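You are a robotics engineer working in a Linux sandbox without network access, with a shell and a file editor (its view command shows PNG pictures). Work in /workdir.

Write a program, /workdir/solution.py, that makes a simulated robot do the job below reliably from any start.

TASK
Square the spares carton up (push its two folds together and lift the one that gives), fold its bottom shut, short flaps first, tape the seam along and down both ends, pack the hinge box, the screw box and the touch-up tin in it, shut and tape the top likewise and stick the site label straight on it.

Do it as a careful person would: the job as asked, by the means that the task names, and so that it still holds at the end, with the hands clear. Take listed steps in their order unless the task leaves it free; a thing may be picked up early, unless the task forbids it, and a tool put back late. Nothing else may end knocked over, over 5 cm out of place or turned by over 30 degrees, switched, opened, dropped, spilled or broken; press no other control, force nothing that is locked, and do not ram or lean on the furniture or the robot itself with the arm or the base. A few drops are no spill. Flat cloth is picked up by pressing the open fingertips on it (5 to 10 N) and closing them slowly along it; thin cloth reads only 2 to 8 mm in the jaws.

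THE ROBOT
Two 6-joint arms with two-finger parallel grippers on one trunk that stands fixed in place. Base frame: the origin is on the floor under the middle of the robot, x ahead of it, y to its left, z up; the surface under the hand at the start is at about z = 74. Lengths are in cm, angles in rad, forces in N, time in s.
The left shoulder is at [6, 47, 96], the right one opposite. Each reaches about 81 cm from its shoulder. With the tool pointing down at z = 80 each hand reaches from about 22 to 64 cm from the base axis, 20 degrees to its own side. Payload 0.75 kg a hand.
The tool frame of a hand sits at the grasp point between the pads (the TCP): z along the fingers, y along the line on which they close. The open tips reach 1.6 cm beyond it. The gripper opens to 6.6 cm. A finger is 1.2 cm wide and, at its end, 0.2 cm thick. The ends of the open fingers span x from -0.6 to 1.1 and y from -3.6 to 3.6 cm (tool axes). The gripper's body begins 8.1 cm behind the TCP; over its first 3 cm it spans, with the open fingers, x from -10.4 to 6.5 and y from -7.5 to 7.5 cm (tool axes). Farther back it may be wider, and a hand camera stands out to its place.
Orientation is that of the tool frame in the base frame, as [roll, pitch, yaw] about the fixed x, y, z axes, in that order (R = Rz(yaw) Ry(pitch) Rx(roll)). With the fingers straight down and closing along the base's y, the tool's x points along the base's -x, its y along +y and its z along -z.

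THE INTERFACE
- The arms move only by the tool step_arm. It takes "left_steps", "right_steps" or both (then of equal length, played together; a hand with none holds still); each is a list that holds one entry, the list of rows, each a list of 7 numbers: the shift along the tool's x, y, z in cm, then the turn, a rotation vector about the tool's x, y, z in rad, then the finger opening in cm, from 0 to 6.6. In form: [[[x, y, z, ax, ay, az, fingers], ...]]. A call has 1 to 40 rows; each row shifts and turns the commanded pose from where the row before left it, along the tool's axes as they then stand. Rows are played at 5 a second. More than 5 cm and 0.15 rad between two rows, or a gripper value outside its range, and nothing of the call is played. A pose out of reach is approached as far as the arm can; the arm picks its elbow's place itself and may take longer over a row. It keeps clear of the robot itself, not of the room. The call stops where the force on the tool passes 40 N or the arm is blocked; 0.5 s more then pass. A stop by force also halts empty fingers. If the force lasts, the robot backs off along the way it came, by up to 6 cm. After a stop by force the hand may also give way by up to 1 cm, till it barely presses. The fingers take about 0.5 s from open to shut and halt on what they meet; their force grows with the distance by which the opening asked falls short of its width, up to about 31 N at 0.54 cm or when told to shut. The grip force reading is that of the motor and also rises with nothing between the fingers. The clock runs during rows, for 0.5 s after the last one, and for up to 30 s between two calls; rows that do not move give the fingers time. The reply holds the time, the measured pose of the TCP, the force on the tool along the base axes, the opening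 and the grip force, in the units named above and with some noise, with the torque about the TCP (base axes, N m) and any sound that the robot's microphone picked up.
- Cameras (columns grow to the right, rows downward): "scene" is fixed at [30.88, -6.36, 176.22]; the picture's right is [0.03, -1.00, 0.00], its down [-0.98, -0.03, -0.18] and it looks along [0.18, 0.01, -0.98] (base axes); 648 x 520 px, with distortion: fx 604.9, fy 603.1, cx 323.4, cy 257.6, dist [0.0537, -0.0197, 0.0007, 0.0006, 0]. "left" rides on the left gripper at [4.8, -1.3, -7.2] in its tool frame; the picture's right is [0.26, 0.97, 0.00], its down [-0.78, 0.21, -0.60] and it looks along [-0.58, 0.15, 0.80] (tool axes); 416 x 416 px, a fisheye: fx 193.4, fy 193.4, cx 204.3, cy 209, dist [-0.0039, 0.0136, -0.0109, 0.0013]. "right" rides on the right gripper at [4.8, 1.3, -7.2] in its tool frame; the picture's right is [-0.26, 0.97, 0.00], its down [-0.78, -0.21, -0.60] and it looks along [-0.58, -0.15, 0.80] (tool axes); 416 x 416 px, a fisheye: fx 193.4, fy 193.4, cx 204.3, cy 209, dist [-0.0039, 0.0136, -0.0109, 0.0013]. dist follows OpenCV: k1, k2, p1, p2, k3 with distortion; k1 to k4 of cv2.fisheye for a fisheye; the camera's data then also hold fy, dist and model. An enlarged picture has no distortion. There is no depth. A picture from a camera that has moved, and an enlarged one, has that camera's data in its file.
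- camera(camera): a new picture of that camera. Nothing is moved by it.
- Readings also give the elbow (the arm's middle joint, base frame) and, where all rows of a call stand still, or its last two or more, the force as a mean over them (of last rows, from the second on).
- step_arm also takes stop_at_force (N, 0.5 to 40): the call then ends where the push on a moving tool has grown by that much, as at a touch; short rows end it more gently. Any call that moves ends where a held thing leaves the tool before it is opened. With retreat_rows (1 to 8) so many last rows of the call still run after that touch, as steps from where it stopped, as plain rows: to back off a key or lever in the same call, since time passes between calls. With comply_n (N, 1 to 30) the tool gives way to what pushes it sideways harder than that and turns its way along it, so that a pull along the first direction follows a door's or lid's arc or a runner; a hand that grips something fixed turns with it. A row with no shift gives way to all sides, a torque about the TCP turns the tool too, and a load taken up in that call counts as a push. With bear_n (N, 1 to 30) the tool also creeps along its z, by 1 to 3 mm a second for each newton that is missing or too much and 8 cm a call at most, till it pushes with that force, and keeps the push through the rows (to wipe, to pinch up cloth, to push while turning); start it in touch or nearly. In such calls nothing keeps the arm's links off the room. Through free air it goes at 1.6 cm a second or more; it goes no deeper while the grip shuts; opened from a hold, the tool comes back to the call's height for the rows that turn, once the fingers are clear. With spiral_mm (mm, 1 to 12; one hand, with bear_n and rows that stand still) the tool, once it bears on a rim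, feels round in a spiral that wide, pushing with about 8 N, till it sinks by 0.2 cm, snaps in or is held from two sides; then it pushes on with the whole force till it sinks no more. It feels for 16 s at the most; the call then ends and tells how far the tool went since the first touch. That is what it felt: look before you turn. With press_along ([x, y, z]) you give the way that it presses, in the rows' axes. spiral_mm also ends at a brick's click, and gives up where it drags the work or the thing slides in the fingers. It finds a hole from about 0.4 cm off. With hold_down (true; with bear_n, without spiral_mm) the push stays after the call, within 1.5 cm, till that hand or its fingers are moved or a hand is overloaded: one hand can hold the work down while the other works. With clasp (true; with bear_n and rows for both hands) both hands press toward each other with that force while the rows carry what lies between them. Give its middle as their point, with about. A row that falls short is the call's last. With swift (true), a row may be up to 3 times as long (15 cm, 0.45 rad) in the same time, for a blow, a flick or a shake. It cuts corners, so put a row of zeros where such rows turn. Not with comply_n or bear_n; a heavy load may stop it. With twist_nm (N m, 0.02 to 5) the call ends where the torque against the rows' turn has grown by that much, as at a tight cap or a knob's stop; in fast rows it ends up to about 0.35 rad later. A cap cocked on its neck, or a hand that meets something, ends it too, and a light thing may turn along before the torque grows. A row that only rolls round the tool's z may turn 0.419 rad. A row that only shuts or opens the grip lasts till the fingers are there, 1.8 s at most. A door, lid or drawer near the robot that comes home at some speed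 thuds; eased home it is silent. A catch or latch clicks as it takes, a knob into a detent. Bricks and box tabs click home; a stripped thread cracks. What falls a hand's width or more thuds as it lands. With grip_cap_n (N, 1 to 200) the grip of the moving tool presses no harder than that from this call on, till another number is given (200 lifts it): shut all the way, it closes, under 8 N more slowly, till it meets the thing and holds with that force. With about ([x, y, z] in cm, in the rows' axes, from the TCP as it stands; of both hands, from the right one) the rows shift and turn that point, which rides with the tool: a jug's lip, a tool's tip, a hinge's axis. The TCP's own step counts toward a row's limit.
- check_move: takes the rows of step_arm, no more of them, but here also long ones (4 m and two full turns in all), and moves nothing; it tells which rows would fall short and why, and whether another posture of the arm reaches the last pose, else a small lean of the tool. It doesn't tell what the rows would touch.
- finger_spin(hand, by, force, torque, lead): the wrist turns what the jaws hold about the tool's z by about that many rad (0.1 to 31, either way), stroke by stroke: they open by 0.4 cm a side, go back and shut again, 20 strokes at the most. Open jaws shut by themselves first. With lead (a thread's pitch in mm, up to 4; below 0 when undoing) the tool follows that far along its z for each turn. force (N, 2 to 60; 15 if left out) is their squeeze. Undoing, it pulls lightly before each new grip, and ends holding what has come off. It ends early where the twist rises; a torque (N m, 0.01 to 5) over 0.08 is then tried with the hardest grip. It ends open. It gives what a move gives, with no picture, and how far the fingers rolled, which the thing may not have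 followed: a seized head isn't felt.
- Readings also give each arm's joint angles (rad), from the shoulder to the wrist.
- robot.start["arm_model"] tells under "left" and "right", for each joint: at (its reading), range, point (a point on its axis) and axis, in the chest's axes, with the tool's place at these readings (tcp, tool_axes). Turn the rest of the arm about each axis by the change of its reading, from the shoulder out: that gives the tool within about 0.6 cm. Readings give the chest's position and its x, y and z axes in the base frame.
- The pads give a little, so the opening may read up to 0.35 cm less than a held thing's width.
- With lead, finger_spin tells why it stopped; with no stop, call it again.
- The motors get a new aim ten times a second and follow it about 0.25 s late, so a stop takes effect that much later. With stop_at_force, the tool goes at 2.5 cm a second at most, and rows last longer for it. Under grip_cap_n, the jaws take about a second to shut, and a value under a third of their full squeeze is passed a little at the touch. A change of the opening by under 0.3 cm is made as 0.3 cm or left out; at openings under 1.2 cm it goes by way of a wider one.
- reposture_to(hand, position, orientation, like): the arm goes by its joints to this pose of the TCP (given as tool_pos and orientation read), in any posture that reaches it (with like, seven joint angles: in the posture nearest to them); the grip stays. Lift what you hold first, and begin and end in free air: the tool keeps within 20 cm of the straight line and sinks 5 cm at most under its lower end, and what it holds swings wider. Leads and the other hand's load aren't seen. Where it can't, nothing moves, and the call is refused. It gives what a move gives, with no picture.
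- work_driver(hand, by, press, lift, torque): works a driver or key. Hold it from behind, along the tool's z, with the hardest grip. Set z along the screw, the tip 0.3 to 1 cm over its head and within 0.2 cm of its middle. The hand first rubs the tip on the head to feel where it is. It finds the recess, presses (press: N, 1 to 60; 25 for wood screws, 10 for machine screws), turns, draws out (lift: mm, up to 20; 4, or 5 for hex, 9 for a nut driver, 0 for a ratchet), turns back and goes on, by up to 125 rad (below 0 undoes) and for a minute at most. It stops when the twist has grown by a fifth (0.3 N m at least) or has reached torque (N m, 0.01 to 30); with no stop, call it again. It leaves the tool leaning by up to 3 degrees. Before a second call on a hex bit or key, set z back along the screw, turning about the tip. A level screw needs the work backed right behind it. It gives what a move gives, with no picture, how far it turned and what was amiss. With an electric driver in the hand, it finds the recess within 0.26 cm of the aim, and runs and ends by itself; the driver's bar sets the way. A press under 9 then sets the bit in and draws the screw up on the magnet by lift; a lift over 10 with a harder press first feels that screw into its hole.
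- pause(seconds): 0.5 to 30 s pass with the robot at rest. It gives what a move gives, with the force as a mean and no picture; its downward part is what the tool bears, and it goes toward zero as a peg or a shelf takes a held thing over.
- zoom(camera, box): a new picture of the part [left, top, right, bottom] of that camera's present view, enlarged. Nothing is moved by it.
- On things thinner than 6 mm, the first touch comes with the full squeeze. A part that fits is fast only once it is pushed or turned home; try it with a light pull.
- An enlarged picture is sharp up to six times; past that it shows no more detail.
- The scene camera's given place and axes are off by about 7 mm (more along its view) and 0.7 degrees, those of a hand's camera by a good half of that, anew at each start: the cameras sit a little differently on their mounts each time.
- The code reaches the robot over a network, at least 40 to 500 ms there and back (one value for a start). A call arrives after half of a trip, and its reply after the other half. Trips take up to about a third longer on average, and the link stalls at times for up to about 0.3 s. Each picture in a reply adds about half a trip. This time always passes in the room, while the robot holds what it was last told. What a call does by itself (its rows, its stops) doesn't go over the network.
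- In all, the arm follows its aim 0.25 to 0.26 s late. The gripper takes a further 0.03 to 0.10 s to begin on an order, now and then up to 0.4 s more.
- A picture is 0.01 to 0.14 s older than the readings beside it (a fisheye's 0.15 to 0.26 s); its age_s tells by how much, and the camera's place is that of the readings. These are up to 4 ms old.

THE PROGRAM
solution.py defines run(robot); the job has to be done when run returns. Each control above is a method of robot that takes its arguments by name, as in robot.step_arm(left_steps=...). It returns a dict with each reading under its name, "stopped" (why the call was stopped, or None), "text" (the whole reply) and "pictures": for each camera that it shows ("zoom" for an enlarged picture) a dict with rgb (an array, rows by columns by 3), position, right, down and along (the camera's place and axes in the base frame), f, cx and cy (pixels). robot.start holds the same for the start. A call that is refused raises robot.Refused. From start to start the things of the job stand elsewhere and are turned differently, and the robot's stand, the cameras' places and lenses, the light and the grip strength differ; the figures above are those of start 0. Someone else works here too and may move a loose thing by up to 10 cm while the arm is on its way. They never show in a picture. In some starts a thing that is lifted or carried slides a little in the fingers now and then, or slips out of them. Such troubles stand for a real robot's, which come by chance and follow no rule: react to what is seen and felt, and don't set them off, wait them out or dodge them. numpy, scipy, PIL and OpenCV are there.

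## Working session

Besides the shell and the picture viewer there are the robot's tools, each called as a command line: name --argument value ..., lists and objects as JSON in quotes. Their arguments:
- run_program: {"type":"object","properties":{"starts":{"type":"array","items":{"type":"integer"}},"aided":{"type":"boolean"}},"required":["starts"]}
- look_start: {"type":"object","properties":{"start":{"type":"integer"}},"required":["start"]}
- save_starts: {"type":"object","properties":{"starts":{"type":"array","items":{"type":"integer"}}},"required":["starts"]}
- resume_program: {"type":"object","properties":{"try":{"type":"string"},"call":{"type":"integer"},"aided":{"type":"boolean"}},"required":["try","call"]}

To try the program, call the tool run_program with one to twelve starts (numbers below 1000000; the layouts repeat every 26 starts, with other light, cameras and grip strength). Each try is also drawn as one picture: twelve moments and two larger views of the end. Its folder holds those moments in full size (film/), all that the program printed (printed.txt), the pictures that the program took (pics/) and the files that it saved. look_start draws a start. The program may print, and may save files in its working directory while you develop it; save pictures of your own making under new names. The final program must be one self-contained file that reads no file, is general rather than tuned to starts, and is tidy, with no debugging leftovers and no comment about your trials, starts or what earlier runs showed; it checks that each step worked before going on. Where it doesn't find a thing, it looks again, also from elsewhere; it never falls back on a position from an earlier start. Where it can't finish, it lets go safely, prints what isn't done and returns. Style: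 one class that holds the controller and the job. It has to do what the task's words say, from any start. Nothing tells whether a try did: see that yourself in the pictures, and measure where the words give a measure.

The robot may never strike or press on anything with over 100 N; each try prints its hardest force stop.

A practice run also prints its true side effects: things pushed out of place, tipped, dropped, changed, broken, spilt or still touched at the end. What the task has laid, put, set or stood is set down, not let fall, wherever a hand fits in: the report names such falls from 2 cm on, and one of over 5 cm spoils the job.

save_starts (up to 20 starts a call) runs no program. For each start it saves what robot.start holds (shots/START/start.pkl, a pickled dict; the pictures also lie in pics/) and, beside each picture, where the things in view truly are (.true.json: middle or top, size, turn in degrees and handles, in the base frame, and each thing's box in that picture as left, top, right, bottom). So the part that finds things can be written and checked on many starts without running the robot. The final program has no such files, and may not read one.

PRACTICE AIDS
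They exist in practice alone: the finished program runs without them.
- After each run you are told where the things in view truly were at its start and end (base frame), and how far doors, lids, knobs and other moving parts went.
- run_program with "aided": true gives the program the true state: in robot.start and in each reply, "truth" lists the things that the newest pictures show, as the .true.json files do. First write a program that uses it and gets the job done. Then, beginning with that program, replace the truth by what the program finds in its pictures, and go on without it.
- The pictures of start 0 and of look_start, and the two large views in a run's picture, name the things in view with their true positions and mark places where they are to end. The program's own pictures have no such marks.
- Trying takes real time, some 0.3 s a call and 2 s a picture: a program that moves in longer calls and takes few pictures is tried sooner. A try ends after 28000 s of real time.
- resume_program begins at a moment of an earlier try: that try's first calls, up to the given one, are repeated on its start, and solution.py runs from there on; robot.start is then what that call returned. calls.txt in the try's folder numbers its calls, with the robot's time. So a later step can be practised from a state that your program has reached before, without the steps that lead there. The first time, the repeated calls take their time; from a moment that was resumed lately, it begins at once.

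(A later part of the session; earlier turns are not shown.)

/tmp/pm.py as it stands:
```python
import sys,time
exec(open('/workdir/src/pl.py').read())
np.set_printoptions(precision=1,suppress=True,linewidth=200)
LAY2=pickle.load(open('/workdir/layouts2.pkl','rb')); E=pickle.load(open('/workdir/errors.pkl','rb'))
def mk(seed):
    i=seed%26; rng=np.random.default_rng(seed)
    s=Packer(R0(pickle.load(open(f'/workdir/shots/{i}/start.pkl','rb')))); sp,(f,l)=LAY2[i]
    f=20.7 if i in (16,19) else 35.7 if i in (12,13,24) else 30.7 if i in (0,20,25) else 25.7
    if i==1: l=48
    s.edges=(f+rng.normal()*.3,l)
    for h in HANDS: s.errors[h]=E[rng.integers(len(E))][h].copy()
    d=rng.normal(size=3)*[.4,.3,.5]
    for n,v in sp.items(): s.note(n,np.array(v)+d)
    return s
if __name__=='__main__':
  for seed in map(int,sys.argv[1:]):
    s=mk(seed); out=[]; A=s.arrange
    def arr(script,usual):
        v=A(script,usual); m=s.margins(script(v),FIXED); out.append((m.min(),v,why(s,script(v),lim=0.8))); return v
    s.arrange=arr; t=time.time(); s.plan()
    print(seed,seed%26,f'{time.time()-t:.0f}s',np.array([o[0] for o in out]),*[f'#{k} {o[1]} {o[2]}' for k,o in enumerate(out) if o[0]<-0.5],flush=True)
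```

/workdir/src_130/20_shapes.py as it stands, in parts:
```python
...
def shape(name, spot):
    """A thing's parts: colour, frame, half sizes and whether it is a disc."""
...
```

run_program --starts '[194048,283229,739816,701233,200578,97905,605608,469889,133086,118995,580262,673577]' --aided false

```text
start 194048: the program ran to its end; ended at 177 s after 96 calls; force stops 1, the hardest at 40 N; side effects: site hinges is still touched; picture: runs/131_start194048/film.png
truly, at the start (base frame, cm): hinge box middle [45.1, 8.9, 75.8], turned 98.0 degrees; spares carton inside top [40.5, -11.5, 82.8], turned -90.0 degrees; screw box middle [38.4, 25.3, 75.9], turned -87.0 degrees; touch-up tin middle [28.6, 16.1, 76.0], turned -62.0 degrees; site label middle [55.5, 13.0, 81.5], turned -90.0 degrees; spares carton left bottom flap middle [36.0, -8.0, 74.9], turned to 0.0 degrees (shut 90.0, open 0.0); spares carton front bottom flap middle [35.6, -11.5, 74.2], turned to 0.0 degrees (shut 90.0, open 0.0); spares carton left wall middle [45.0, -8.0, 74.9], turned to 2.0 degrees (shut 90.0, open 0.0); label feeder middle [58.1, 13.0, 77.7], turned -90.0 degrees; spares carton back bottom flap middle [35.6, -28.5, 75.2], turned to 0.0 degrees (shut 90.0, open 0.0); spares carton left top flap middle [54.0, -8.0, 74.9], turned to 0.0 degrees (shut 90.0, open 0.0); spares carton back wall middle [45.0, -28.5, 75.2], turned to 178.0 degrees (shut 90.0, open 0.0); spares carton front top flap middle [54.4, -11.5, 74.2], turned to 0.0 degrees (shut 90.0, open 0.0)
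truly, at the end (base frame, cm): spares carton middle [45.0, -11.5, 74.2], turned -90.0 degrees; hinge box middle [50.9, 27.8, 86.4], turned 177.0 degrees; spares carton inside top [40.5, -11.5, 82.8], turned -90.0 degrees; screw box middle [38.4, 25.3, 75.9], turned -87.0 degrees; touch-up tin middle [28.6, 16.1, 76.0], turned -62.0 degrees; site label middle [55.5, 13.0, 81.5], turned -90.0 degrees; label feeder middle [58.1, 13.0, 77.7], turned -90.0 degrees; spares carton left top flap middle [54.0, -8.0, 74.9], turned to 0.0 degrees (shut 90.0, open 0.0); spares carton left wall middle [45.0, -8.0, 74.9], turned to 2.0 degrees (shut 90.0, open 0.0); spares carton back bottom flap middle [35.6, -28.5, 75.2], turned to 0.0 degrees (shut 90.0, open 0.0); red tape gun middle [45.9, -53.3, 76.9], turned 5.0 degrees; spares carton left bottom flap middle [36.0, -8.0, 74.9], turned to 0.0 degrees (shut 90.0, open 0.0); spares carton back wall middle [45.0, -28.5, 75.2], turned to 178.0 degrees (shut 90.0, open 0.0); spares carton front top flap middle [54.4, -11.5, 74.2], turned to 0.0 degrees (shut 90.0, open 0.0); spares carton front bottom flap middle [35.6, -11.5, 74.2], turned to 0.0 degrees (shut 90.0, open 0.0); spares carton back top flap middle [54.4, -28.5, 75.2], turned to 0.0 degrees (shut 90.0, open 0.0)
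truly, parts that move: spares carton left bottom flap turns from 90 (shut) to 0 (open) degrees: 0 at the start, 0 to 0 on the way, 0 at the end; spares carton front bottom flap turns from 90 (shut) to 0 (open) degrees: 0 at the start, 0 to 0 on the way, 0 at the end; spares carton left wall turns from 90 (shut) to 0 (open) degrees: 2 at the start, 2 to 2 on the way, 2 at the end; spares carton back bottom flap turns from 90 (shut) to 0 (open) degrees: 0 at the start, 0 to 0 on the way, 0 at the end; spares carton left top flap turns from 90 (shut) to 0 (open) degrees: 0 at the start, 0 to 0 on the way, 0 at the end; spares carton back wall turns from 90 (shut) to 0 (open) degrees: 178 at the start, 178 to 178 on the way, 178 at the end; spares carton front top flap turns from 90 (shut) to 0 (open) degrees: 0 at the start, 0 to 0 on the way, 0 at the end; spares carton back top flap turns from 90 (shut) to 0 (open) degrees: 0 at the start, 0 to 0 on the way, 0 at the end
Trying again, as the hinge box did not come down to its place.
Trying again, as the hinge box did not come down to its place.
Trying again, as a move ended early: stopped in row 3 (left hand): the force on the tool passed its limit at 40 N (the readings are from after the stop); the commanded pose is now the measured one.
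Trying again, as the hinge box did not come down to its place.
Stopping, as the hinge box did not come down to its place. Not done: make room, square the carton up, stand it bottom up, fold the short bottom flaps, shut and tape the bottom, check the bottom tape, turn the carton over, pack the hinge box, pack the screw box, pack the tin, fold the short top flaps, shut and tape the top, check the top tape, stick the label on.

start 283229: the program ran to its end; ended at 1433 s after 666 calls; force stops 0; side effects: none; picture: runs/131_start283229/film.png
truly, at the start (base frame, cm): spares carton middle [44.0, -16.2, 74.2], turned -102.0 degrees; hinge box middle [43.4, 10.5, 75.8], turned 118.0 degrees; spares carton inside top [39.6, -15.2, 82.8], turned -102.0 degrees; screw box middle [31.7, 4.6, 75.9], turned 148.0 degrees; touch-up tin middle [32.2, 16.3, 76.0], turned 82.0 degrees; site label middle [62.6, 4.6, 81.5], turned -55.0 degrees; spares carton back wall middle [40.5, -32.8, 75.2], turned to 178.0 degrees (shut 90.0, open 0.0); spares carton back bottom flap middle [31.3, -30.8, 75.2], turned to 0.0 degrees (shut 90.0, open 0.0); spares carton back top flap middle [49.6, -34.7, 75.2], turned to 0.0 degrees (shut 90.0, open 0.0); spares carton left wall middle [44.7, -12.7, 74.9], turned to 2.0 degrees (shut 90.0, open 0.0); spares carton front bottom flap middle [34.8, -14.2, 74.2], turned to 0.0 degrees (shut 90.0, open 0.0); spares carton left bottom flap middle [35.9, -10.9, 74.9], turned to 0.0 degrees (shut 90.0, open 0.0); spares carton front top flap middle [53.2, -18.1, 74.2], turned to 0.0 degrees (shut 90.0, open 0.0); spares carton left top flap middle [53.5, -14.6, 74.9], turned to 0.0 degrees (shut 90.0, open 0.0); label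 feeder middle [64.7, 6.1, 77.7], turned -55.0 degrees; carton leaflet middle [70.5, -26.5, 87.3], turned -92.0 degrees
truly, at the end (base frame, cm): spares carton middle [28.8, -31.2, 79.2], turned 140.0 degrees; site label middle [37.5, -21.1, 84.5], turned -130.0 degrees; spares carton front top flap middle [31.6, -27.9, 84.3], turned to 90.1 degrees (shut 90.0, open 0.0); spares carton left top flap middle [40.1, -29.6, 83.9], turned to 90.0 degrees (shut 90.0, open 0.0); spares carton back top flap middle [36.8, -20.9, 84.3], turned to 90.3 degrees (shut 90.0, open 0.0); spares carton right top flap middle [28.3, -19.2, 83.9], turned to 90.0 degrees (shut 90.0, open 0.0); spares carton left wall middle [43.5, -32.3, 79.2], turned to 88.0 degrees (shut 90.0, open 0.0); spares carton right wall middle [25.0, -16.5, 79.2], turned to 88.0 degrees (shut 90.0, open 0.0); spares carton back wall middle [39.6, -17.6, 79.2], turned to 92.0 degrees (shut 90.0, open 0.0)
truly, parts that move: spares carton back wall turns from 90 (shut) to 0 (open) degrees: 178 at the start, 45 to 178 on the way, 92 at the end; spares carton back bottom flap turns from 90 (shut) to 0 (open) degrees: 0 at the start, -1.1 to 90.3 on the way, 90 at the end; spares carton back top flap turns from 90 (shut) to 0 (open) degrees: 0 at the start, -1.6 to 90.3 on the way, 90.3 at the end; spares carton left wall turns from 90 (shut) to 0 (open) degrees: 2 at the start, 2 to 135 on the way, 88 at the end; spares carton front bottom flap turns from 90 (shut) to 0 (open) degrees: 0 at the start, -2.2 to 90.3 on the way, 90 at the end; spares carton left bottom flap turns from 90 (shut) to 0 (open) degrees: 0 at the start, -17.7 to 139.3 on the way, 89.7 at the end; spares carton front top flap turns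 from 90 (shut) to 0 (open) degrees: 0 at the start, -1.7 to 90.3 on the way, 90.1 at the end; spares carton left top flap turns from 90 (shut) to 0 (open) degrees: 0 at the start, 0 to 129.9 on the way, 90 at the end
Trying again, as a move ended early: stopped in row 5 (left hand): the held thing left the tool; the commanded pose is now the measured one.
Trying again, as a move ended early: stopped in row 5 (left hand): the held thing left the tool; the commanded pose is now the measured one.
Trying again, as the gun has slipped.
The carton is packed, taped and labelled.

start 739816: the program ran to its end; ended at 1290 s after 527 calls; force stops 0; side effects: none; picture: runs/131_start739816/film.png
truly, at the start (base frame, cm): hinge box middle [45.2, 0.5, 75.8], turned -90.0 degrees; spares carton inside top [50.4, -19.5, 82.8], turned -91.0 degrees; screw box middle [47.3, 12.0, 75.9], turned -82.0 degrees; touch-up tin middle [57.3, 18.2, 76.0], turned -37.0 degrees; site label middle [63.1, 5.3, 81.5], turned -111.0 degrees; label feeder middle [65.6, 4.4, 77.7], turned -111.0 degrees; spares carton left bottom flap middle [45.9, -15.9, 74.9], turned to 0.0 degrees (shut 90.0, open 0.0); spares carton front bottom flap middle [45.5, -19.4, 74.2], turned to 0.0 degrees (shut 90.0, open 0.0); spares carton back bottom flap middle [45.2, -36.4, 75.2], turned to 0.0 degrees (shut 90.0, open 0.0); spares carton left wall middle [54.9, -16.0, 74.9], turned to 2.0 degrees (shut 90.0, open 0.0); spares carton back wall middle [54.6, -36.5, 75.2], turned to 178.0 degrees (shut 90.0, open 0.0)
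truly, at the end (base frame, cm): spares carton middle [37.8, -18.6, 79.2], turned 147.0 degrees; site label middle [45.0, -8.0, 84.5], turned -124.0 degrees; spares carton front top flap middle [40.2, -15.0, 84.3], turned to 90.1 degrees (shut 90.0, open 0.0); spares carton left top flap middle [48.9, -15.6, 83.9], turned to 90.0 degrees (shut 90.0, open 0.0); spares carton right top flap middle [35.9, -6.8, 83.9], turned to 90.0 degrees (shut 90.0, open 0.0); spares carton left wall middle [52.6, -17.8, 79.2], turned to 88.1 degrees (shut 90.0, open 0.0)
truly, parts that move: spares carton left bottom flap turns from 90 (shut) to 0 (open) degrees: 0 at the start, -18 to 135 on the way, 89.7 at the end; spares carton front bottom flap turns from 90 (shut) to 0 (open) degrees: 0 at the start, -1.9 to 90.3 on the way, 90 at the end; spares carton back bottom flap turns from 90 (shut) to 0 (open) degrees: 0 at the start, -1.9 to 90.3 on the way, 90 at the end; spares carton left wall turns from 90 (shut) to 0 (open) degrees: 2 at the start, 2 to 135 on the way, 88.1 at the end; spares carton back wall turns from 90 (shut) to 0 (open) degrees: 178 at the start, 45 to 178 on the way, 91.9 at the end; spares carton left top flap turns from 90 (shut) to 0 (open) degrees: 0 at the start, -0.2 to 129.8 on the way, 90 at the end; spares carton front top flap turns from 90 (shut) to 0 (open) degrees: 0 at the start, -2 to 90.3 on the way, 90.1 at the end; spares carton back top flap turns from 90 (shut) to 0 (open) degrees: 0 at the start, -1.5 to 90.3 on the way, 90.3 at the end
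The carton is packed, taped and labelled.

start 701233: the program ran to its end; ended at 1161 s after 508 calls; force stops 0; side effects: none; picture: runs/131_start701233/film.png
truly, at the start (base frame, cm): spares carton middle [46.0, -10.0, 74.2], turned -76.0 degrees; hinge box middle [55.9, 34.4, 75.8], turned -68.0 degrees; spares carton inside top [41.7, -11.1, 82.8], turned -76.0 degrees; screw box middle [46.9, 15.1, 75.9], turned -63.0 degrees; touch-up tin middle [45.4, 31.4, 76.0], turned -94.0 degrees; site label middle [60.9, 14.0, 81.5], turned -84.0 degrees; spares carton left bottom flap middle [36.5, -8.8, 74.9], turned to 0.0 degrees (shut 90.0, open 0.0); spares carton front bottom flap middle [37.0, -12.3, 74.2], turned to 0.0 degrees (shut 90.0, open 0.0); spares carton left wall middle [45.2, -6.6, 74.9], turned to 2.0 degrees (shut 90.0, open 0.0); spares carton back bottom flap middle [41.2, -28.8, 75.2], turned to 0.0 degrees (shut 90.0, open 0.0); spares carton right bottom flap middle [42.4, -32.1, 74.5], turned to -0.0 degrees (shut 90.0, open 0.0); spares carton back wall middle [50.3, -26.4, 75.2], turned to 178.0 degrees (shut 90.0, open 0.0); spares carton left top flap middle [53.9, -4.3, 74.9], turned to 0.0 degrees (shut 90.0, open 0.0); spares carton front top flap middle [55.1, -7.7, 74.2], turned to 0.0 degrees (shut 90.0, open 0.0); label feeder middle [63.5, 14.2, 77.7], turned -84.0 degrees; spares carton right wall middle [51.1, -29.9, 74.5], turned to 2.0 degrees (shut 90.0, open 0.0)
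truly, at the end (base frame, cm): spares carton middle [39.5, -19.3, 79.2], turned 147.0 degrees; site label middle [46.2, -9.0, 84.5], turned -128.0 degrees
truly, parts that move: spares carton left bottom flap turns from 90 (shut) to 0 (open) degrees: 0 at the start, -15.7 to 135.4 on the way, 89.7 at the end; spares carton front bottom flap turns from 90 (shut) to 0 (open) degrees: 0 at the start, -0.6 to 90.3 on the way, 90 at the end; spares carton left wall turns from 90 (shut) to 0 (open) degrees: 2 at the start, 2 to 135 on the way, 87.7 at the end; spares carton back bottom flap turns from 90 (shut) to 0 (open) degrees: 0 at the start, -0.9 to 90.3 on the way, 90 at the end; spares carton right bottom flap turns from 90 (shut) to 0 (open) degrees: -0 at the start, -21.5 to 139.1 on the way, 89.7 at the end; spares carton back wall turns from 90 (shut) to 0 (open) degrees: 178 at the start, 45 to 178 on the way, 92.3 at the end; spares carton left top flap turns from 90 (shut) to 0 (open) degrees: 0 at the start, 0 to 129.9 on the way, 90 at the end; spares carton front top flap turns from 90 (shut) to 0 (open) degrees: 0 at the start, -2.7 to 90.3 on the way, 90.1 at the end
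The carton is packed, taped and labelled.

start 200578: the program ran to its end; ended at 1159 s after 581 calls; force stops 0; side effects: none; picture: runs/131_start200578/film.png
truly, at the start (base frame, cm): spares carton middle [43.5, -6.9, 74.2], turned -91.0 degrees; hinge box middle [43.5, 23.5, 75.8], turned -46.0 degrees; spares carton inside top [39.0, -6.8, 82.8], turned -91.0 degrees; screw box middle [45.1, 11.7, 75.9], turned -92.0 degrees; touch-up tin middle [30.0, 23.1, 76.0], turned 79.0 degrees; site label middle [55.5, 13.0, 81.5], turned -90.0 degrees; spares carton front bottom flap middle [34.1, -6.7, 74.2], turned to 0.0 degrees (shut 90.0, open 0.0); spares carton left bottom flap middle [34.6, -3.2, 74.9], turned to 0.0 degrees (shut 90.0, open 0.0); spares carton back bottom flap middle [33.7, -23.7, 75.2], turned to 0.0 degrees (shut 90.0, open 0.0); spares carton left wall middle [43.6, -3.4, 74.9], turned to 2.0 degrees (shut 90.0, open 0.0); spares carton back wall middle [43.1, -23.9, 75.2], turned to 178.0 degrees (shut 90.0, open 0.0); label feeder middle [58.1, 13.0, 77.7], turned -90.0 degrees; spares carton left top flap middle [52.6, -3.6, 74.9], turned to 0.0 degrees (shut 90.0, open 0.0); spares carton front top flap middle [52.9, -7.1, 74.2], turned to 0.0 degrees (shut 90.0, open 0.0); spares carton back top flap middle [52.5, -24.1, 75.2], turned to 0.0 degrees (shut 90.0, open 0.0)
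truly, at the end (base frame, cm): spares carton middle [37.0, -19.1, 79.2], turned 146.0 degrees; site label middle [44.1, -8.9, 84.5], turned -125.0 degrees; spares carton front top flap middle [39.4, -15.5, 84.3], turned to 90.1 degrees (shut 90.0, open 0.0); red tape gun middle [46.0, -53.3, 76.9], turned 5.0 degrees; spares carton left top flap middle [48.2, -16.2, 83.9], turned to 90.0 degrees (shut 90.0, open 0.0); spares carton right top flap middle [35.2, -7.4, 83.9], turned to 90.0 degrees (shut 90.0, open 0.0); spares carton left wall middle [51.8, -18.6, 79.2], turned to 88.8 degrees (shut 90.0, open 0.0); spares carton back top flap middle [44.0, -8.1, 84.3], turned to 90.3 degrees (shut 90.0, open 0.0)
truly, parts that move: spares carton front bottom flap turns from 90 (shut) to 0 (open) degrees: 0 at the start, -1.5 to 90.3 on the way, 90 at the end; spares carton left bottom flap turns from 90 (shut) to 0 (open) degrees: 0 at the start, -17.3 to 137.4 on the way, 89.7 at the end; spares carton back bottom flap turns from 90 (shut) to 0 (open) degrees: 0 at the start, -0.4 to 90.3 on the way, 90 at the end; spares carton left wall turns from 90 (shut) to 0 (open) degrees: 2 at the start, 2 to 135 on the way, 88.8 at the end; spares carton back wall turns from 90 (shut) to 0 (open) degrees: 178 at the start, 45 to 178 on the way, 91.2 at the end; spares carton left top flap turns from 90 (shut) to 0 (open) degrees: 0 at the start, 0 to 129.7 on the way, 90 at the end; spares carton front top flap turns from 90 (shut) to 0 (open) degrees: 0 at the start, -1.7 to 90.3 on the way, 90.1 at the end; spares carton back top flap turns from 90 (shut) to 0 (open) degrees: 0 at the start, -1.4 to 90.3 on the way, 90.3 at the end
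Trying again, as a move ended early: stopped in row 5 (left hand): the held thing left the tool; the commanded pose is now the measured one.
Trying again, as the screw box is not in the jaws.
Trying again, as the gun has swung too far in the jaws.
The carton is packed, taped and labelled.

start 97905: the program ran to its end; ended at 1142 s after 533 calls; force stops 0; side effects: none; picture: runs/131_start97905/film.png
truly, at the start (base frame, cm): spares carton middle [47.0, -7.5, 74.2], turned -85.0 degrees; hinge box middle [44.3, 14.7, 75.8], turned 9.0 degrees; spares carton inside top [42.6, -7.9, 82.8], turned -85.0 degrees; screw box middle [46.6, 26.7, 75.9], turned 173.0 degrees; touch-up tin middle [30.2, 13.4, 76.0], turned 10.0 degrees; site label middle [61.9, 16.9, 81.5], turned -109.0 degrees; spares carton front bottom flap middle [37.7, -8.3, 74.2], turned to 0.0 degrees (shut 90.0, open 0.0); spares carton left bottom flap middle [37.8, -4.8, 74.9], turned to 0.0 degrees (shut 90.0, open 0.0); spares carton back bottom flap middle [39.1, -25.2, 75.2], turned to 0.0 degrees (shut 90.0, open 0.0); spares carton left wall middle [46.7, -4.0, 74.9], turned to 2.0 degrees (shut 90.0, open 0.0); label feeder middle [64.4, 16.1, 77.7], turned -109.0 degrees; spares carton back wall middle [48.5, -24.4, 75.2], turned to 178.0 degrees (shut 90.0, open 0.0); spares carton left top flap middle [55.7, -3.2, 74.9], turned to 0.0 degrees (shut 90.0, open 0.0); spares carton front top flap middle [56.4, -6.7, 74.2], turned to 0.0 degrees (shut 90.0, open 0.0); spares carton back top flap middle [57.8, -23.6, 75.2], turned to 0.0 degrees (shut 90.0, open 0.0)
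truly, at the end (base frame, cm): spares carton middle [34.8, -20.5, 79.2], turned 143.0 degrees; site label middle [42.4, -10.4, 84.5], turned -126.0 degrees; spares carton front top flap middle [37.4, -17.0, 84.3], turned to 90.1 degrees (shut 90.0, open 0.0); red tape gun middle [46.2, -47.7, 76.9], turned 31.0 degrees; spares carton left top flap middle [46.3, -18.2, 83.9], turned to 90.0 degrees (shut 90.0, open 0.0); spares carton left wall middle [49.7, -20.7, 79.2], turned to 89.6 degrees (shut 90.0, open 0.0); spares carton right top flap middle [33.6, -8.8, 83.9], turned to 90.0 degrees (shut 90.0, open 0.0); spares carton back top flap middle [42.5, -9.9, 84.3], turned to 90.3 degrees (shut 90.0, open 0.0)
truly, parts that move: spares carton front bottom flap turns from 90 (shut) to 0 (open) degrees: 0 at the start, -4.7 to 90.3 on the way, 90 at the end; spares carton left bottom flap turns from 90 (shut) to 0 (open) degrees: 0 at the start, -17.7 to 138.8 on the way, 89.7 at the end; spares carton back bottom flap turns from 90 (shut) to 0 (open) degrees: 0 at the start, -1.4 to 90.3 on the way, 90 at the end; spares carton left wall turns from 90 (shut) to 0 (open) degrees: 2 at the start, 2 to 135 on the way, 89.6 at the end; spares carton back wall turns from 90 (shut) to 0 (open) degrees: 178 at the start, 45 to 178 on the way, 90.4 at the end; spares carton left top flap turns from 90 (shut) to 0 (open) degrees: 0 at the start, 0 to 129.8 on the way, 90 at the end; spares carton front top flap turns from 90 (shut) to 0 (open) degrees: 0 at the start, -2.5 to 90.3 on the way, 90.1 at the end; spares carton back top flap turns from 90 (shut) to 0 (open) degrees: 0 at the start, -2.4 to 90.3 on the way, 90.3 at the end
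The carton is packed, taped and labelled.

start 605608: the program ran to its end; ended at 1380 s after 654 calls; force stops 0; side effects: none; picture: runs/131_start605608/film.png
truly, at the start (base frame, cm): spares carton middle [33.0, -15.0, 74.2], turned -53.0 degrees; hinge box middle [41.6, 27.7, 75.8], turned 26.0 degrees; spares carton inside top [29.5, -17.7, 82.8], turned -53.0 degrees; screw box middle [29.2, 3.8, 75.9], turned 88.0 degrees; touch-up tin middle [32.7, 12.1, 76.0], turned -63.0 degrees; site label middle [56.3, 9.8, 81.5], turned -58.0 degrees; label feeder middle [58.5, 11.2, 77.7], turned -58.0 degrees; spares carton left wall middle [30.9, -12.2, 74.9], turned to 2.0 degrees (shut 90.0, open 0.0); spares carton front top flap middle [40.5, -9.4, 74.2], turned to 0.0 degrees (shut 90.0, open 0.0); spares carton left top flap middle [38.1, -6.8, 74.9], turned to 0.0 degrees (shut 90.0, open 0.0); spares carton back wall middle [43.3, -28.6, 75.2], turned to 178.0 degrees (shut 90.0, open 0.0); spares carton front bottom flap middle [25.6, -20.7, 74.2], turned to 0.0 degrees (shut 90.0, open 0.0); spares carton left bottom flap middle [23.7, -17.7, 74.9], turned to 0.0 degrees (shut 90.0, open 0.0); spares carton back top flap middle [50.8, -22.9, 75.2], turned to 0.0 degrees (shut 90.0, open 0.0); spares carton back bottom flap middle [35.8, -34.2, 75.2], turned to 0.0 degrees (shut 90.0, open 0.0)
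truly, at the end (base frame, cm): spares carton middle [36.1, -34.3, 79.2], turned 147.0 degrees; site label middle [43.1, -23.5, 84.5], turned -123.0 degrees; spares carton front top flap middle [38.5, -30.7, 84.3], turned to 90.1 degrees (shut 90.0, open 0.0); spares carton left top flap middle [47.1, -31.2, 83.9], turned to 90.0 degrees (shut 90.0, open 0.0); spares carton right top flap middle [34.0, -22.5, 83.9], turned to 90.0 degrees (shut 90.0, open 0.0); spares carton back top flap middle [42.6, -23.0, 84.3], turned to 90.3 degrees (shut 90.0, open 0.0); red tape gun middle [39.9, -56.9, 76.9], turned 16.0 degrees; spares carton left wall middle [50.8, -33.4, 79.2], turned to 87.8 degrees (shut 90.0, open 0.0); spares carton right wall middle [30.3, -20.3, 79.2], turned to 87.8 degrees (shut 90.0, open 0.0); spares carton back wall middle [45.0, -19.4, 79.2], turned to 92.2 degrees (shut 90.0, open 0.0)
truly, parts that move: spares carton left wall turns from 90 (shut) to 0 (open) degrees: 2 at the start, 2 to 135 on the way, 87.8 at the end; spares carton front top flap turns from 90 (shut) to 0 (open) degrees: 0 at the start, -2.5 to 90.3 on the way, 90.1 at the end; spares carton left top flap turns from 90 (shut) to 0 (open) degrees: 0 at the start, 0 to 129.8 on the way, 90 at the end; spares carton back wall turns from 90 (shut) to 0 (open) degrees: 178 at the start, 45 to 178 on the way, 92.2 at the end; spares carton front bottom flap turns from 90 (shut) to 0 (open) degrees: 0 at the start, -3.2 to 90.3 on the way, 90 at the end; spares carton left bottom flap turns from 90 (shut) to 0 (open) degrees: 0 at the start, -18.9 to 137.9 on the way, 89.7 at the end; spares carton back top flap turns from 90 (shut) to 0 (open) degrees: 0 at the start, -1 to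 90.3 on the way, 90.3 at the end; spares carton back bottom flap turns from 90 (shut) to 0 (open) degrees: 0 at the start, -0.5 to 90.3 on the way, 90 at the end
Trying again, as a stretch of the tape is missing.
Trying again, as the gun has swung too far in the jaws.
The carton is packed, taped and labelled.

start 469889: the program ran to its end; ended at 1087 s after 519 calls; force stops 0; side effects: none; picture: runs/131_start469889/film.png
truly, at the start (base frame, cm): hinge box middle [43.3, 11.3, 75.8], turned 74.0 degrees; spares carton inside top [40.0, -12.2, 82.8], turned -94.0 degrees; screw box middle [32.2, 7.8, 75.9], turned -57.0 degrees; touch-up tin middle [45.8, 25.7, 76.0], turned -175.0 degrees; site label middle [60.0, 12.0, 81.5], turned -99.0 degrees; spares carton left bottom flap middle [35.7, -8.4, 74.9], turned to 0.0 degrees (shut 90.0, open 0.0); spares carton front bottom flap middle [35.1, -11.9, 74.2], turned to 0.0 degrees (shut 90.0, open 0.0); spares carton left wall middle [44.6, -8.9, 74.9], turned to 2.0 degrees (shut 90.0, open 0.0); spares carton back bottom flap middle [34.0, -28.8, 75.2], turned to 0.0 degrees (shut 90.0, open 0.0); spares carton back wall middle [43.4, -29.4, 75.2], turned to 178.0 degrees (shut 90.0, open 0.0); spares carton left top flap middle [53.6, -9.5, 74.9], turned to 0.0 degrees (shut 90.0, open 0.0); spares carton front top flap middle [53.8, -13.0, 74.2], turned to 0.0 degrees (shut 90.0, open 0.0); label feeder middle [62.5, 11.6, 77.7], turned -99.0 degrees
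truly, at the end (base frame, cm): spares carton middle [36.2, -18.9, 79.2], turned 146.0 degrees; site label middle [43.8, -8.4, 84.5], turned -124.0 degrees; spares carton front top flap middle [38.6, -15.3, 84.3], turned to 90.1 degrees (shut 90.0, open 0.0); red tape gun middle [42.8, -58.0, 76.9], turned 7.0 degrees; spares carton left top flap middle [47.3, -16.1, 83.9], turned to 90.0 degrees (shut 90.0, open 0.0); spares carton left wall middle [50.9, -18.4, 79.2], turned to 88.1 degrees (shut 90.0, open 0.0); spares carton right top flap middle [34.4, -7.0, 83.9], turned to 90.0 degrees (shut 90.0, open 0.0); spares carton back top flap middle [43.1, -7.8, 84.3], turned to 90.3 degrees (shut 90.0, open 0.0)
truly, parts that move: spares carton left bottom flap turns from 90 (shut) to 0 (open) degrees: 0 at the start, -16.1 to 135.5 on the way, 89.7 at the end; spares carton front bottom flap turns from 90 (shut) to 0 (open) degrees: 0 at the start, -4.3 to 90.3 on the way, 90 at the end; spares carton left wall turns from 90 (shut) to 0 (open) degrees: 2 at the start, 2 to 135 on the way, 88.1 at the end; spares carton back bottom flap turns from 90 (shut) to 0 (open) degrees: 0 at the start, -0.4 to 90.3 on the way, 90 at the end; spares carton back wall turns from 90 (shut) to 0 (open) degrees: 178 at the start, 45 to 178 on the way, 91.9 at the end; spares carton left top flap turns from 90 (shut) to 0 (open) degrees: 0 at the start, 0 to 129.8 on the way, 90 at the end; spares carton front top flap turns from 90 (shut) to 0 (open) degrees: 0 at the start, -2.6 to 90.3 on the way, 90.1 at the end; spares carton back top flap turns from 90 (shut) to 0 (open) degrees: 0 at the start, -1.4 to 90.3 on the way, 90.3 at the end
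The carton is packed, taped and labelled.

start 133086: the program ran to its end; ended at 1148 s after 537 calls; force stops 0; side effects: none; picture: runs/131_start133086/film.png
truly, at the start (base frame, cm): spares carton middle [41.3, -12.3, 74.2], turned -54.0 degrees; hinge box middle [45.1, 16.9, 75.8], turned -96.0 degrees; spares carton inside top [37.7, -14.9, 82.8], turned -54.0 degrees; screw box middle [34.3, 11.7, 75.9], turned -124.0 degrees; touch-up tin middle [33.2, 21.3, 76.0], turned -146.0 degrees; site label middle [58.2, 20.2, 81.5], turned -95.0 degrees; spares carton left bottom flap middle [31.9, -14.8, 74.9], turned to 0.0 degrees (shut 90.0, open 0.0); spares carton left wall middle [39.2, -9.5, 74.9], turned to 2.0 degrees (shut 90.0, open 0.0); spares carton front bottom flap middle [33.7, -17.8, 74.2], turned to 0.0 degrees (shut 90.0, open 0.0); spares carton left top flap middle [46.4, -4.1, 74.9], turned to 0.0 degrees (shut 90.0, open 0.0); spares carton front top flap middle [48.8, -6.7, 74.2], turned to 0.0 degrees (shut 90.0, open 0.0); label feeder middle [60.8, 20.0, 77.7], turned -95.0 degrees; spares carton back bottom flap middle [43.7, -31.5, 75.2], turned to 0.0 degrees (shut 90.0, open 0.0); spares carton back wall middle [51.3, -26.0, 75.2], turned to 178.0 degrees (shut 90.0, open 0.0); spares carton back top flap middle [58.9, -20.4, 75.2], turned to 0.0 degrees (shut 90.0, open 0.0)
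truly, at the end (base frame, cm): spares carton middle [36.2, -18.2, 79.2], turned 145.0 degrees; site label middle [43.7, -7.6, 84.5], turned -127.0 degrees; red tape gun middle [44.7, -53.2, 76.9], turned 0.0 degrees
truly, parts that move: spares carton left bottom flap turns from 90 (shut) to 0 (open) degrees: 0 at the start, -19.2 to 136.3 on the way, 89.7 at the end; spares carton left wall turns from 90 (shut) to 0 (open) degrees: 2 at the start, 2 to 135 on the way, 88.9 at the end; spares carton front bottom flap turns from 90 (shut) to 0 (open) degrees: 0 at the start, -3.7 to 90.3 on the way, 90 at the end; spares carton left top flap turns from 90 (shut) to 0 (open) degrees: 0 at the start, 0 to 129.9 on the way, 90 at the end; spares carton front top flap turns from 90 (shut) to 0 (open) degrees: 0 at the start, -2.1 to 90.3 on the way, 90.1 at the end; spares carton back bottom flap turns from 90 (shut) to 0 (open) degrees: 0 at the start, -0.2 to 90.3 on the way, 90 at the end; spares carton back wall turns from 90 (shut) to 0 (open) degrees: 178 at the start, 45 to 178 on the way, 91.1 at the end; spares carton back top flap turns from 90 (shut) to 0 (open) degrees: 0 at the start, -1 to 90.3 on the way, 90.3 at the end
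The carton is packed, taped and labelled.

start 118995: the program ran to its end; ended at 1360 s after 590 calls; force stops 0; side effects: none; picture: runs/131_start118995/film.png
truly, at the start (base frame, cm): hinge box middle [38.9, 14.6, 75.8], turned -115.0 degrees; spares carton inside top [33.0, -17.3, 82.8], turned -106.0 degrees; screw box middle [39.3, 0.7, 75.9], turned -79.0 degrees; touch-up tin middle [28.7, 2.1, 76.0], turned 103.0 degrees; site label middle [51.7, 8.0, 81.5], turned -82.0 degrees; spares carton back wall middle [32.7, -34.8, 75.2], turned to 178.0 degrees (shut 90.0, open 0.0); spares carton back top flap middle [41.8, -37.4, 75.2], turned to 0.0 degrees (shut 90.0, open 0.0); spares carton left wall middle [38.3, -15.1, 74.9], turned to 2.0 degrees (shut 90.0, open 0.0); spares carton front top flap middle [46.4, -21.0, 74.2], turned to 0.0 degrees (shut 90.0, open 0.0); spares carton back bottom flap middle [23.7, -32.3, 75.2], turned to 0.0 degrees (shut 90.0, open 0.0); spares carton left top flap middle [47.0, -17.5, 74.9], turned to 0.0 degrees (shut 90.0, open 0.0); spares carton front bottom flap middle [28.3, -15.9, 74.2], turned to 0.0 degrees (shut 90.0, open 0.0); spares carton left bottom flap middle [29.6, -12.7, 74.9], turned to 0.0 degrees (shut 90.0, open 0.0); label feeder middle [54.3, 8.4, 77.7], turned -82.0 degrees; red tape gun middle [43.0, -56.9, 76.9], turned 0.0 degrees; carton leaflet middle [76.7, -30.9, 87.3], turned -83.0 degrees
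truly, at the end (base frame, cm): spares carton middle [38.5, -23.3, 79.2], turned 146.0 degrees; site label middle [45.7, -12.8, 84.5], turned -122.0 degrees; spares carton front top flap middle [40.9, -19.7, 84.3], turned to 90.1 degrees (shut 90.0, open 0.0); spares carton left top flap middle [49.5, -20.4, 83.9], turned to 90.0 degrees (shut 90.0, open 0.0); red tape gun middle [43.7, -56.8, 76.9], turned 0.0 degrees; spares carton right top flap middle [36.6, -11.4, 83.9], turned to 90.0 degrees (shut 90.0, open 0.0); spares carton back top flap middle [45.2, -12.1, 84.3], turned to 90.3 degrees (shut 90.0, open 0.0); spares carton left wall middle [53.2, -22.7, 79.2], turned to 87.9 degrees (shut 90.0, open 0.0)
truly, parts that move: spares carton back wall turns from 90 (shut) to 0 (open) degrees: 178 at the start, 45 to 178 on the way, 92.1 at the end; spares carton back top flap turns from 90 (shut) to 0 (open) degrees: 0 at the start, -3.1 to 90.3 on the way, 90.3 at the end; spares carton left wall turns from 90 (shut) to 0 (open) degrees: 2 at the start, 2 to 135 on the way, 87.9 at the end; spares carton front top flap turns from 90 (shut) to 0 (open) degrees: 0 at the start, -2.9 to 90.3 on the way, 90.1 at the end; spares carton back bottom flap turns from 90 (shut) to 0 (open) degrees: 0 at the start, -1.4 to 90.3 on the way, 90 at the end; spares carton left top flap turns from 90 (shut) to 0 (open) degrees: 0 at the start, 0 to 129.8 on the way, 90 at the end; spares carton front bottom flap turns from 90 (shut) to 0 (open) degrees: 0 at the start, -2.3 to 90.3 on the way, 90 at the end; spares carton left bottom flap turns from 90 (shut) to 0 (open) degrees: 0 at the start, -21.9 to 137 on the way, 89.7 at the end
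Trying again, as the gun has slipped.
Trying again, as the gun has slipped.
The carton is packed, taped and labelled.

start 580262: the program ran to its end; ended at 1230 s after 532 calls; force stops 0; side effects: none; picture: runs/131_start580262/film.png
truly, at the start (base frame, cm): hinge box middle [48.0, 17.5, 75.8], turned -87.0 degrees; spares carton inside top [45.5, -6.5, 82.8], turned -90.0 degrees; screw box middle [34.1, 11.5, 75.9], turned 170.0 degrees; touch-up tin middle [48.4, 30.3, 76.0], turned -25.0 degrees; site label middle [60.5, 18.0, 81.5], turned -90.0 degrees; spares carton back bottom flap middle [40.6, -23.5, 75.2], turned to 0.0 degrees (shut 90.0, open 0.0); spares carton front bottom flap middle [40.6, -6.5, 74.2], turned to 0.0 degrees (shut 90.0, open 0.0); spares carton left bottom flap middle [41.0, -3.0, 74.9], turned to 0.0 degrees (shut 90.0, open 0.0); spares carton back wall middle [50.0, -23.5, 75.2], turned to 178.0 degrees (shut 90.0, open 0.0); spares carton left wall middle [50.0, -3.0, 74.9], turned to 2.0 degrees (shut 90.0, open 0.0); spares carton back top flap middle [59.4, -23.5, 75.2], turned to 0.0 degrees (shut 90.0, open 0.0); spares carton front top flap middle [59.4, -6.5, 74.2], turned to 0.0 degrees (shut 90.0, open 0.0); spares carton left top flap middle [59.0, -3.0, 74.9], turned to 0.0 degrees (shut 90.0, open 0.0); label feeder middle [63.1, 18.0, 77.7], turned -90.0 degrees; red tape gun middle [50.9, -48.3, 76.9], turned 5.0 degrees
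truly, at the end (base frame, cm): spares carton middle [36.5, -19.1, 79.2], turned 146.0 degrees; site label middle [44.2, -8.8, 84.5], turned -123.0 degrees; spares carton front top flap middle [38.9, -15.6, 84.3], turned to 90.1 degrees (shut 90.0, open 0.0); spares carton left top flap middle [47.8, -16.3, 83.9], turned to 90.0 degrees (shut 90.0, open 0.0); red tape gun middle [51.4, -47.7, 76.9], turned 10.0 degrees; spares carton left wall middle [51.4, -18.7, 79.2], turned to 89.2 degrees (shut 90.0, open 0.0); spares carton right top flap middle [34.8, -7.4, 83.9], turned to 90.0 degrees (shut 90.0, open 0.0); spares carton back top flap middle [43.6, -8.2, 84.3], turned to 90.3 degrees (shut 90.0, open 0.0)
truly, parts that move: spares carton back bottom flap turns from 90 (shut) to 0 (open) degrees: 0 at the start, -0.3 to 90.3 on the way, 90 at the end; spares carton front bottom flap turns from 90 (shut) to 0 (open) degrees: 0 at the start, -3.3 to 90.3 on the way, 90 at the end; spares carton left bottom flap turns from 90 (shut) to 0 (open) degrees: 0 at the start, -16.4 to 138.4 on the way, 89.7 at the end; spares carton back wall turns from 90 (shut) to 0 (open) degrees: 178 at the start, 45 to 178 on the way, 90.8 at the end; spares carton left wall turns from 90 (shut) to 0 (open) degrees: 2 at the start, 2 to 135 on the way, 89.2 at the end; spares carton back top flap turns from 90 (shut) to 0 (open) degrees: 0 at the start, -0.8 to 90.3 on the way, 90.3 at the end; spares carton front top flap turns from 90 (shut) to 0 (open) degrees: 0 at the start, -2.3 to 90.3 on the way, 90.1 at the end; spares carton left top flap turns from 90 (shut) to 0 (open) degrees: 0 at the start, 0 to 129.9 on the way, 90 at the end
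Trying again, as the gun has slipped.
The carton is packed, taped and labelled.

start 673577: the program ran to its end; ended at 1218 s after 548 calls; force stops 0; side effects: none; picture: runs/131_start673577/film.png
truly, at the start (base frame, cm): hinge box middle [43.1, 3.4, 75.8], turned 21.0 degrees; spares carton inside top [40.5, -16.5, 82.8], turned -90.0 degrees; screw box middle [30.5, -0.3, 75.9], turned -119.0 degrees; touch-up tin middle [29.7, 16.7, 76.0], turned 47.0 degrees; site label middle [55.5, 8.0, 81.5], turned -90.0 degrees; spares carton left bottom flap middle [36.0, -13.0, 74.9], turned to 0.0 degrees (shut 90.0, open 0.0); spares carton front bottom flap middle [35.6, -16.5, 74.2], turned to 0.0 degrees (shut 90.0, open 0.0); spares carton left wall middle [45.0, -13.0, 74.9], turned to 2.0 degrees (shut 90.0, open 0.0); label feeder middle [58.1, 8.0, 77.7], turned -90.0 degrees; spares carton back bottom flap middle [35.6, -33.5, 75.2], turned to 0.0 degrees (shut 90.0, open 0.0); spares carton back wall middle [45.0, -33.5, 75.2], turned to 178.0 degrees (shut 90.0, open 0.0); spares carton left top flap middle [54.0, -13.0, 74.9], turned to 0.0 degrees (shut 90.0, open 0.0); spares carton front top flap middle [54.4, -16.5, 74.2], turned to 0.0 degrees (shut 90.0, open 0.0); spares carton back top flap middle [54.4, -33.5, 75.2], turned to 0.0 degrees (shut 90.0, open 0.0)
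truly, at the end (base frame, cm): spares carton middle [36.4, -24.2, 79.2], turned 148.0 degrees; site label middle [43.3, -13.2, 84.5], turned -122.0 degrees; spares carton front top flap middle [38.7, -20.5, 84.3], turned to 90.1 degrees (shut 90.0, open 0.0); spares carton left top flap middle [47.3, -20.9, 83.9], turned to 90.0 degrees (shut 90.0, open 0.0); spares carton right top flap middle [34.1, -12.4, 83.9], turned to 90.0 degrees (shut 90.0, open 0.0); spares carton back top flap middle [42.7, -12.8, 84.3], turned to 90.3 degrees (shut 90.0, open 0.0); red tape gun middle [46.1, -58.1, 76.9], turned 5.0 degrees; spares carton left wall middle [51.1, -23.0, 79.2], turned to 87.8 degrees (shut 90.0, open 0.0); spares carton right wall middle [30.3, -10.3, 79.2], turned to 87.8 degrees (shut 90.0, open 0.0)
truly, parts that move: spares carton left bottom flap turns from 90 (shut) to 0 (open) degrees: 0 at the start, -18.9 to 137.7 on the way, 89.7 at the end; spares carton front bottom flap turns from 90 (shut) to 0 (open) degrees: 0 at the start, -2.4 to 90.3 on the way, 90 at the end; spares carton left wall turns from 90 (shut) to 0 (open) degrees: 2 at the start, 2 to 135 on the way, 87.8 at the end; spares carton back bottom flap turns from 90 (shut) to 0 (open) degrees: 0 at the start, -1.5 to 90.3 on the way, 90 at the end; spares carton back wall turns from 90 (shut) to 0 (open) degrees: 178 at the start, 45 to 178 on the way, 92.2 at the end; spares carton left top flap turns from 90 (shut) to 0 (open) degrees: 0 at the start, 0 to 129.8 on the way, 90 at the end; spares carton front top flap turns from 90 (shut) to 0 (open) degrees: 0 at the start, -1.7 to 90.3 on the way, 90.1 at the end; spares carton back top flap turns from 90 (shut) to 0 (open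) degrees: 0 at the start, -1 to 90.3 on the way, 90.3 at the end
The carton is packed, taped and labelled.
```

```bash
cd /workdir; cp solution.py final_131.py; ls runs/131_start194048 runs/131_start194048/pics | tr '\n' ' '; sed -n 58,96p runs/131_start194048/calls.txt | cut -c1-200; cat pm.py; cat ends.py
```

```text
runs/131_start194048: calls.txt film film.png pics printed.txt solution.py  runs/131_start194048/pics: 000_left.json 000_left.png 000_right.json 000_right.png 000_scene.json 000_scene.png 004_scene.json 004_scene.png 007_left.json 007_left.png 009_left.json 009_left.png 012_left.json 012_left.png 014_left.json 014_left.png 017_left.json 017_left.png 020_left.json 020_left.png 022_left.json 022_left.png 025_left.json 025_left.png 029_left.json 029_left.png 032_left.json 032_left.png 034_left.json 034_left.png 038_right.json 038_right.png 040_right.json 040_right.png 043_right.json 043_right.png 045_right.json 045_right.png 048_right.json 048_right.png 050_right.json 050_right.png 053_right.json 053_right.png 055_right.json 055_right.png 057_right.json 057_right.png 060_right.json 060_right.png 062_right.json 062_right.png 063_scene.json 063_scene.png 067_left.json 067_left.png 58 126.6 s step_arm
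59 128.0 s step_arm
60 129.2 s step_arm
61 130.8 s step_arm
62 131.6 s step_arm
63 132.8 s step_arm
64 134.2 s step_arm
65 135.8 s step_arm
66 137.2 s step_arm
67 138.4 s step_arm
68 140.0 s step_arm
69 140.8 s step_arm
70 142.0 s step_arm
71 143.4 s step_arm
72 145.0 s step_arm
73 146.4 s step_arm
74 148.2 s step_arm
75 149.6 s step_arm
76 150.4 s step_arm
77 151.6 s step_arm
78 153.0 s step_arm
79 154.7 s step_arm
80 156.1 s step_arm
81 157.3 s step_arm
82 158.9 s step_arm
83 159.8 s step_arm
84 161.0 s step_arm
85 162.4 s step_arm
86 164.0 s step_arm
87 165.4 s step_arm
88 166.6 s step_arm
89 168.2 s step_arm
90 168.9 s step_arm
91 170.1 s step_arm
92 171.5 s step_arm
93 173.1 s step_arm
94 174.5 s step_arm
95 175.7 s step_arm
96 177.3 s step_arm
"""pm.py COLS SCALE RUN_START:n,n : montage of pics/ -> /tmp/a.png"""
import sys,glob,cv2,numpy as np
cols,scale=int(sys.argv[1]),float(sys.argv[2]); ims=[]; crop=None
for a in sys.argv[3:]:
    if a.startswith('crop='): crop=list(map(int,a[5:].split(','))) if a[5:] else None; continue
    r,cs=a.split(':'); run,st=r.split('_')
    for c in cs.split(','):
        f=sorted(glob.glob(f'/workdir/runs/{run}_start{st}/pics/*.png')); f=[x for x in f if int(x.split('/')[-1].split('_')[0])>=int(c)][0]
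        im=cv2.imread(f)
        if crop and 'scene' in f: im=im[crop[1]:crop[3],crop[0]:crop[2]]
        im=cv2.resize(im,None,fx=scale,fy=scale,interpolation=cv2.INTER_CUBIC if scale>1 else cv2.INTER_AREA)
        cv2.putText(im,f"{st}:{f.split('/')[-1]}",(3,12),0,.4,(0,255,255)); ims.append(im)
H=max(i.shape[0] for i in ims); W=max(i.shape[1] for i in ims)
ims=[np.pad(i,((0,H-i.shape[0]+2),(0,W-i.shape[1]+2),(0,0))) for i in ims]
while len(ims)%cols: ims.append(ims[0]*0)
cv2.imwrite('/tmp/a.png',np.vstack([np.hstack(ims[i:i+cols]) for i in range(0,len(ims),cols)]))
"""ends.py RUN : end of each try (film camera), cropped round the carton -> /tmp/a.png"""
import sys,glob,cv2,numpy as np
ims=[]
for d in sorted(glob.glob(f'/workdir/runs/{sys.argv[1]}_start*')):
    im=cv2.imread(sorted(glob.glob(d+'/film/*.png'))[-1]); F=cv2.imread(d+'/film.png')[600:,:640].astype(int)
    hsv=cv2.cvtColor(im,cv2.COLOR_BGR2HSV)
    prev=cv2.imread(sorted(glob.glob(d+'/film/*.png'))[0])
    m=((hsv[...,0]>8)&(hsv[...,0]<22)&(hsv[...,1]>90)&(hsv[...,2]>60)).astype(np.uint8); m=cv2.morphologyEx(m,cv2.MORPH_CLOSE,np.ones((15,15)))
    n,l,st,c=cv2.connectedComponentsWithStats(m); H,W=m.shape
    k=max(range(1,n),key=lambda k:min(st[k,4],9000)-30*np.hypot(*(c[k]-[W/2,H/2])))
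    x,y=np.clip(c[k].astype(int),(100,100),(W-100,H-100)); o=cv2.resize(im[y-100:y+100,x-100:x+100],None,fx=1.7,fy=1.7,interpolation=cv2.INTER_CUBIC)
    o=np.clip(255*(o/255.)**.75,0,255).astype(np.uint8); cv2.putText(o,d.split('start')[1],(3,14),0,.5,(0,255,255)); ims.append(o)
while len(ims)%4: ims.append(0*ims[0])
cv2.imwrite('/tmp/a.png',np.vstack([np.hstack(ims[i:i+4]) for i in range(0,len(ims),4)]))
```

View /workdir/runs/131_start194048/film.png

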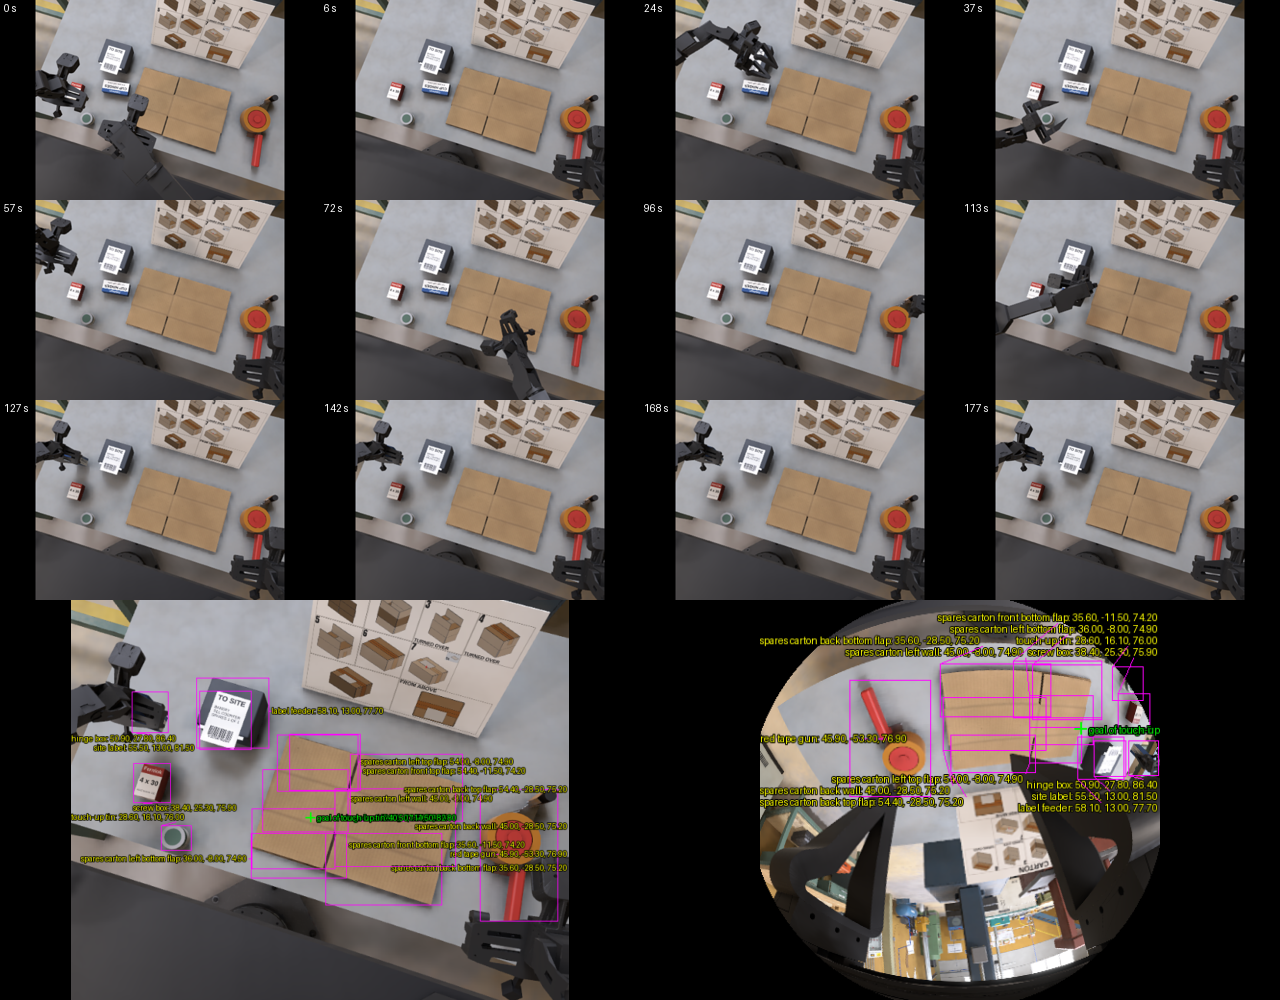

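```bash
cd /workdir/runs/131_start194048; ls film; python3 - <<'EOF'
import glob,cv2,numpy as np
fs=sorted(glob.glob('film/*.png'))[7:]
ims=[]
for f in fs:
    im=cv2.imread(f); H,W=im.shape[:2]
    o=cv2.resize(im[int(.05*H):int(.6*H),:int(.45*W)],None,fx=1.5,fy=1.5,interpolation=cv2.INTER_CUBIC); ims.append(np.uint8(255*(o/255.)**.6))
p=cv2.imread('pics/067_left.png'); ims.append(cv2.resize(p,ims[0].shape[1::-1]))
cv2.imwrite('/tmp/a.png',np.vstack([np.hstack(ims[:3]),np.hstack(ims[3:6])]))
EOF
sed -n 48,58p calls.txt
```

```text
00_0s.png
01_6s.png
02_24s.png
03_37s.png
04_57s.png
05_72s.png
06_96s.png
07_113s.png
08_127s.png
09_142s.png
10_168s.png
11_177s.png
48 98.3 s step_arm
49 98.3 s camera
50 98.5 s camera
51 112.7 s step_arm
52 113.9 s step_arm
53 114.0 s camera
54 114.9 s step_arm
55 117.3 s step_arm
56 119.7 s step_arm
57 121.3 s step_arm
58 126.6 s step_arm
```

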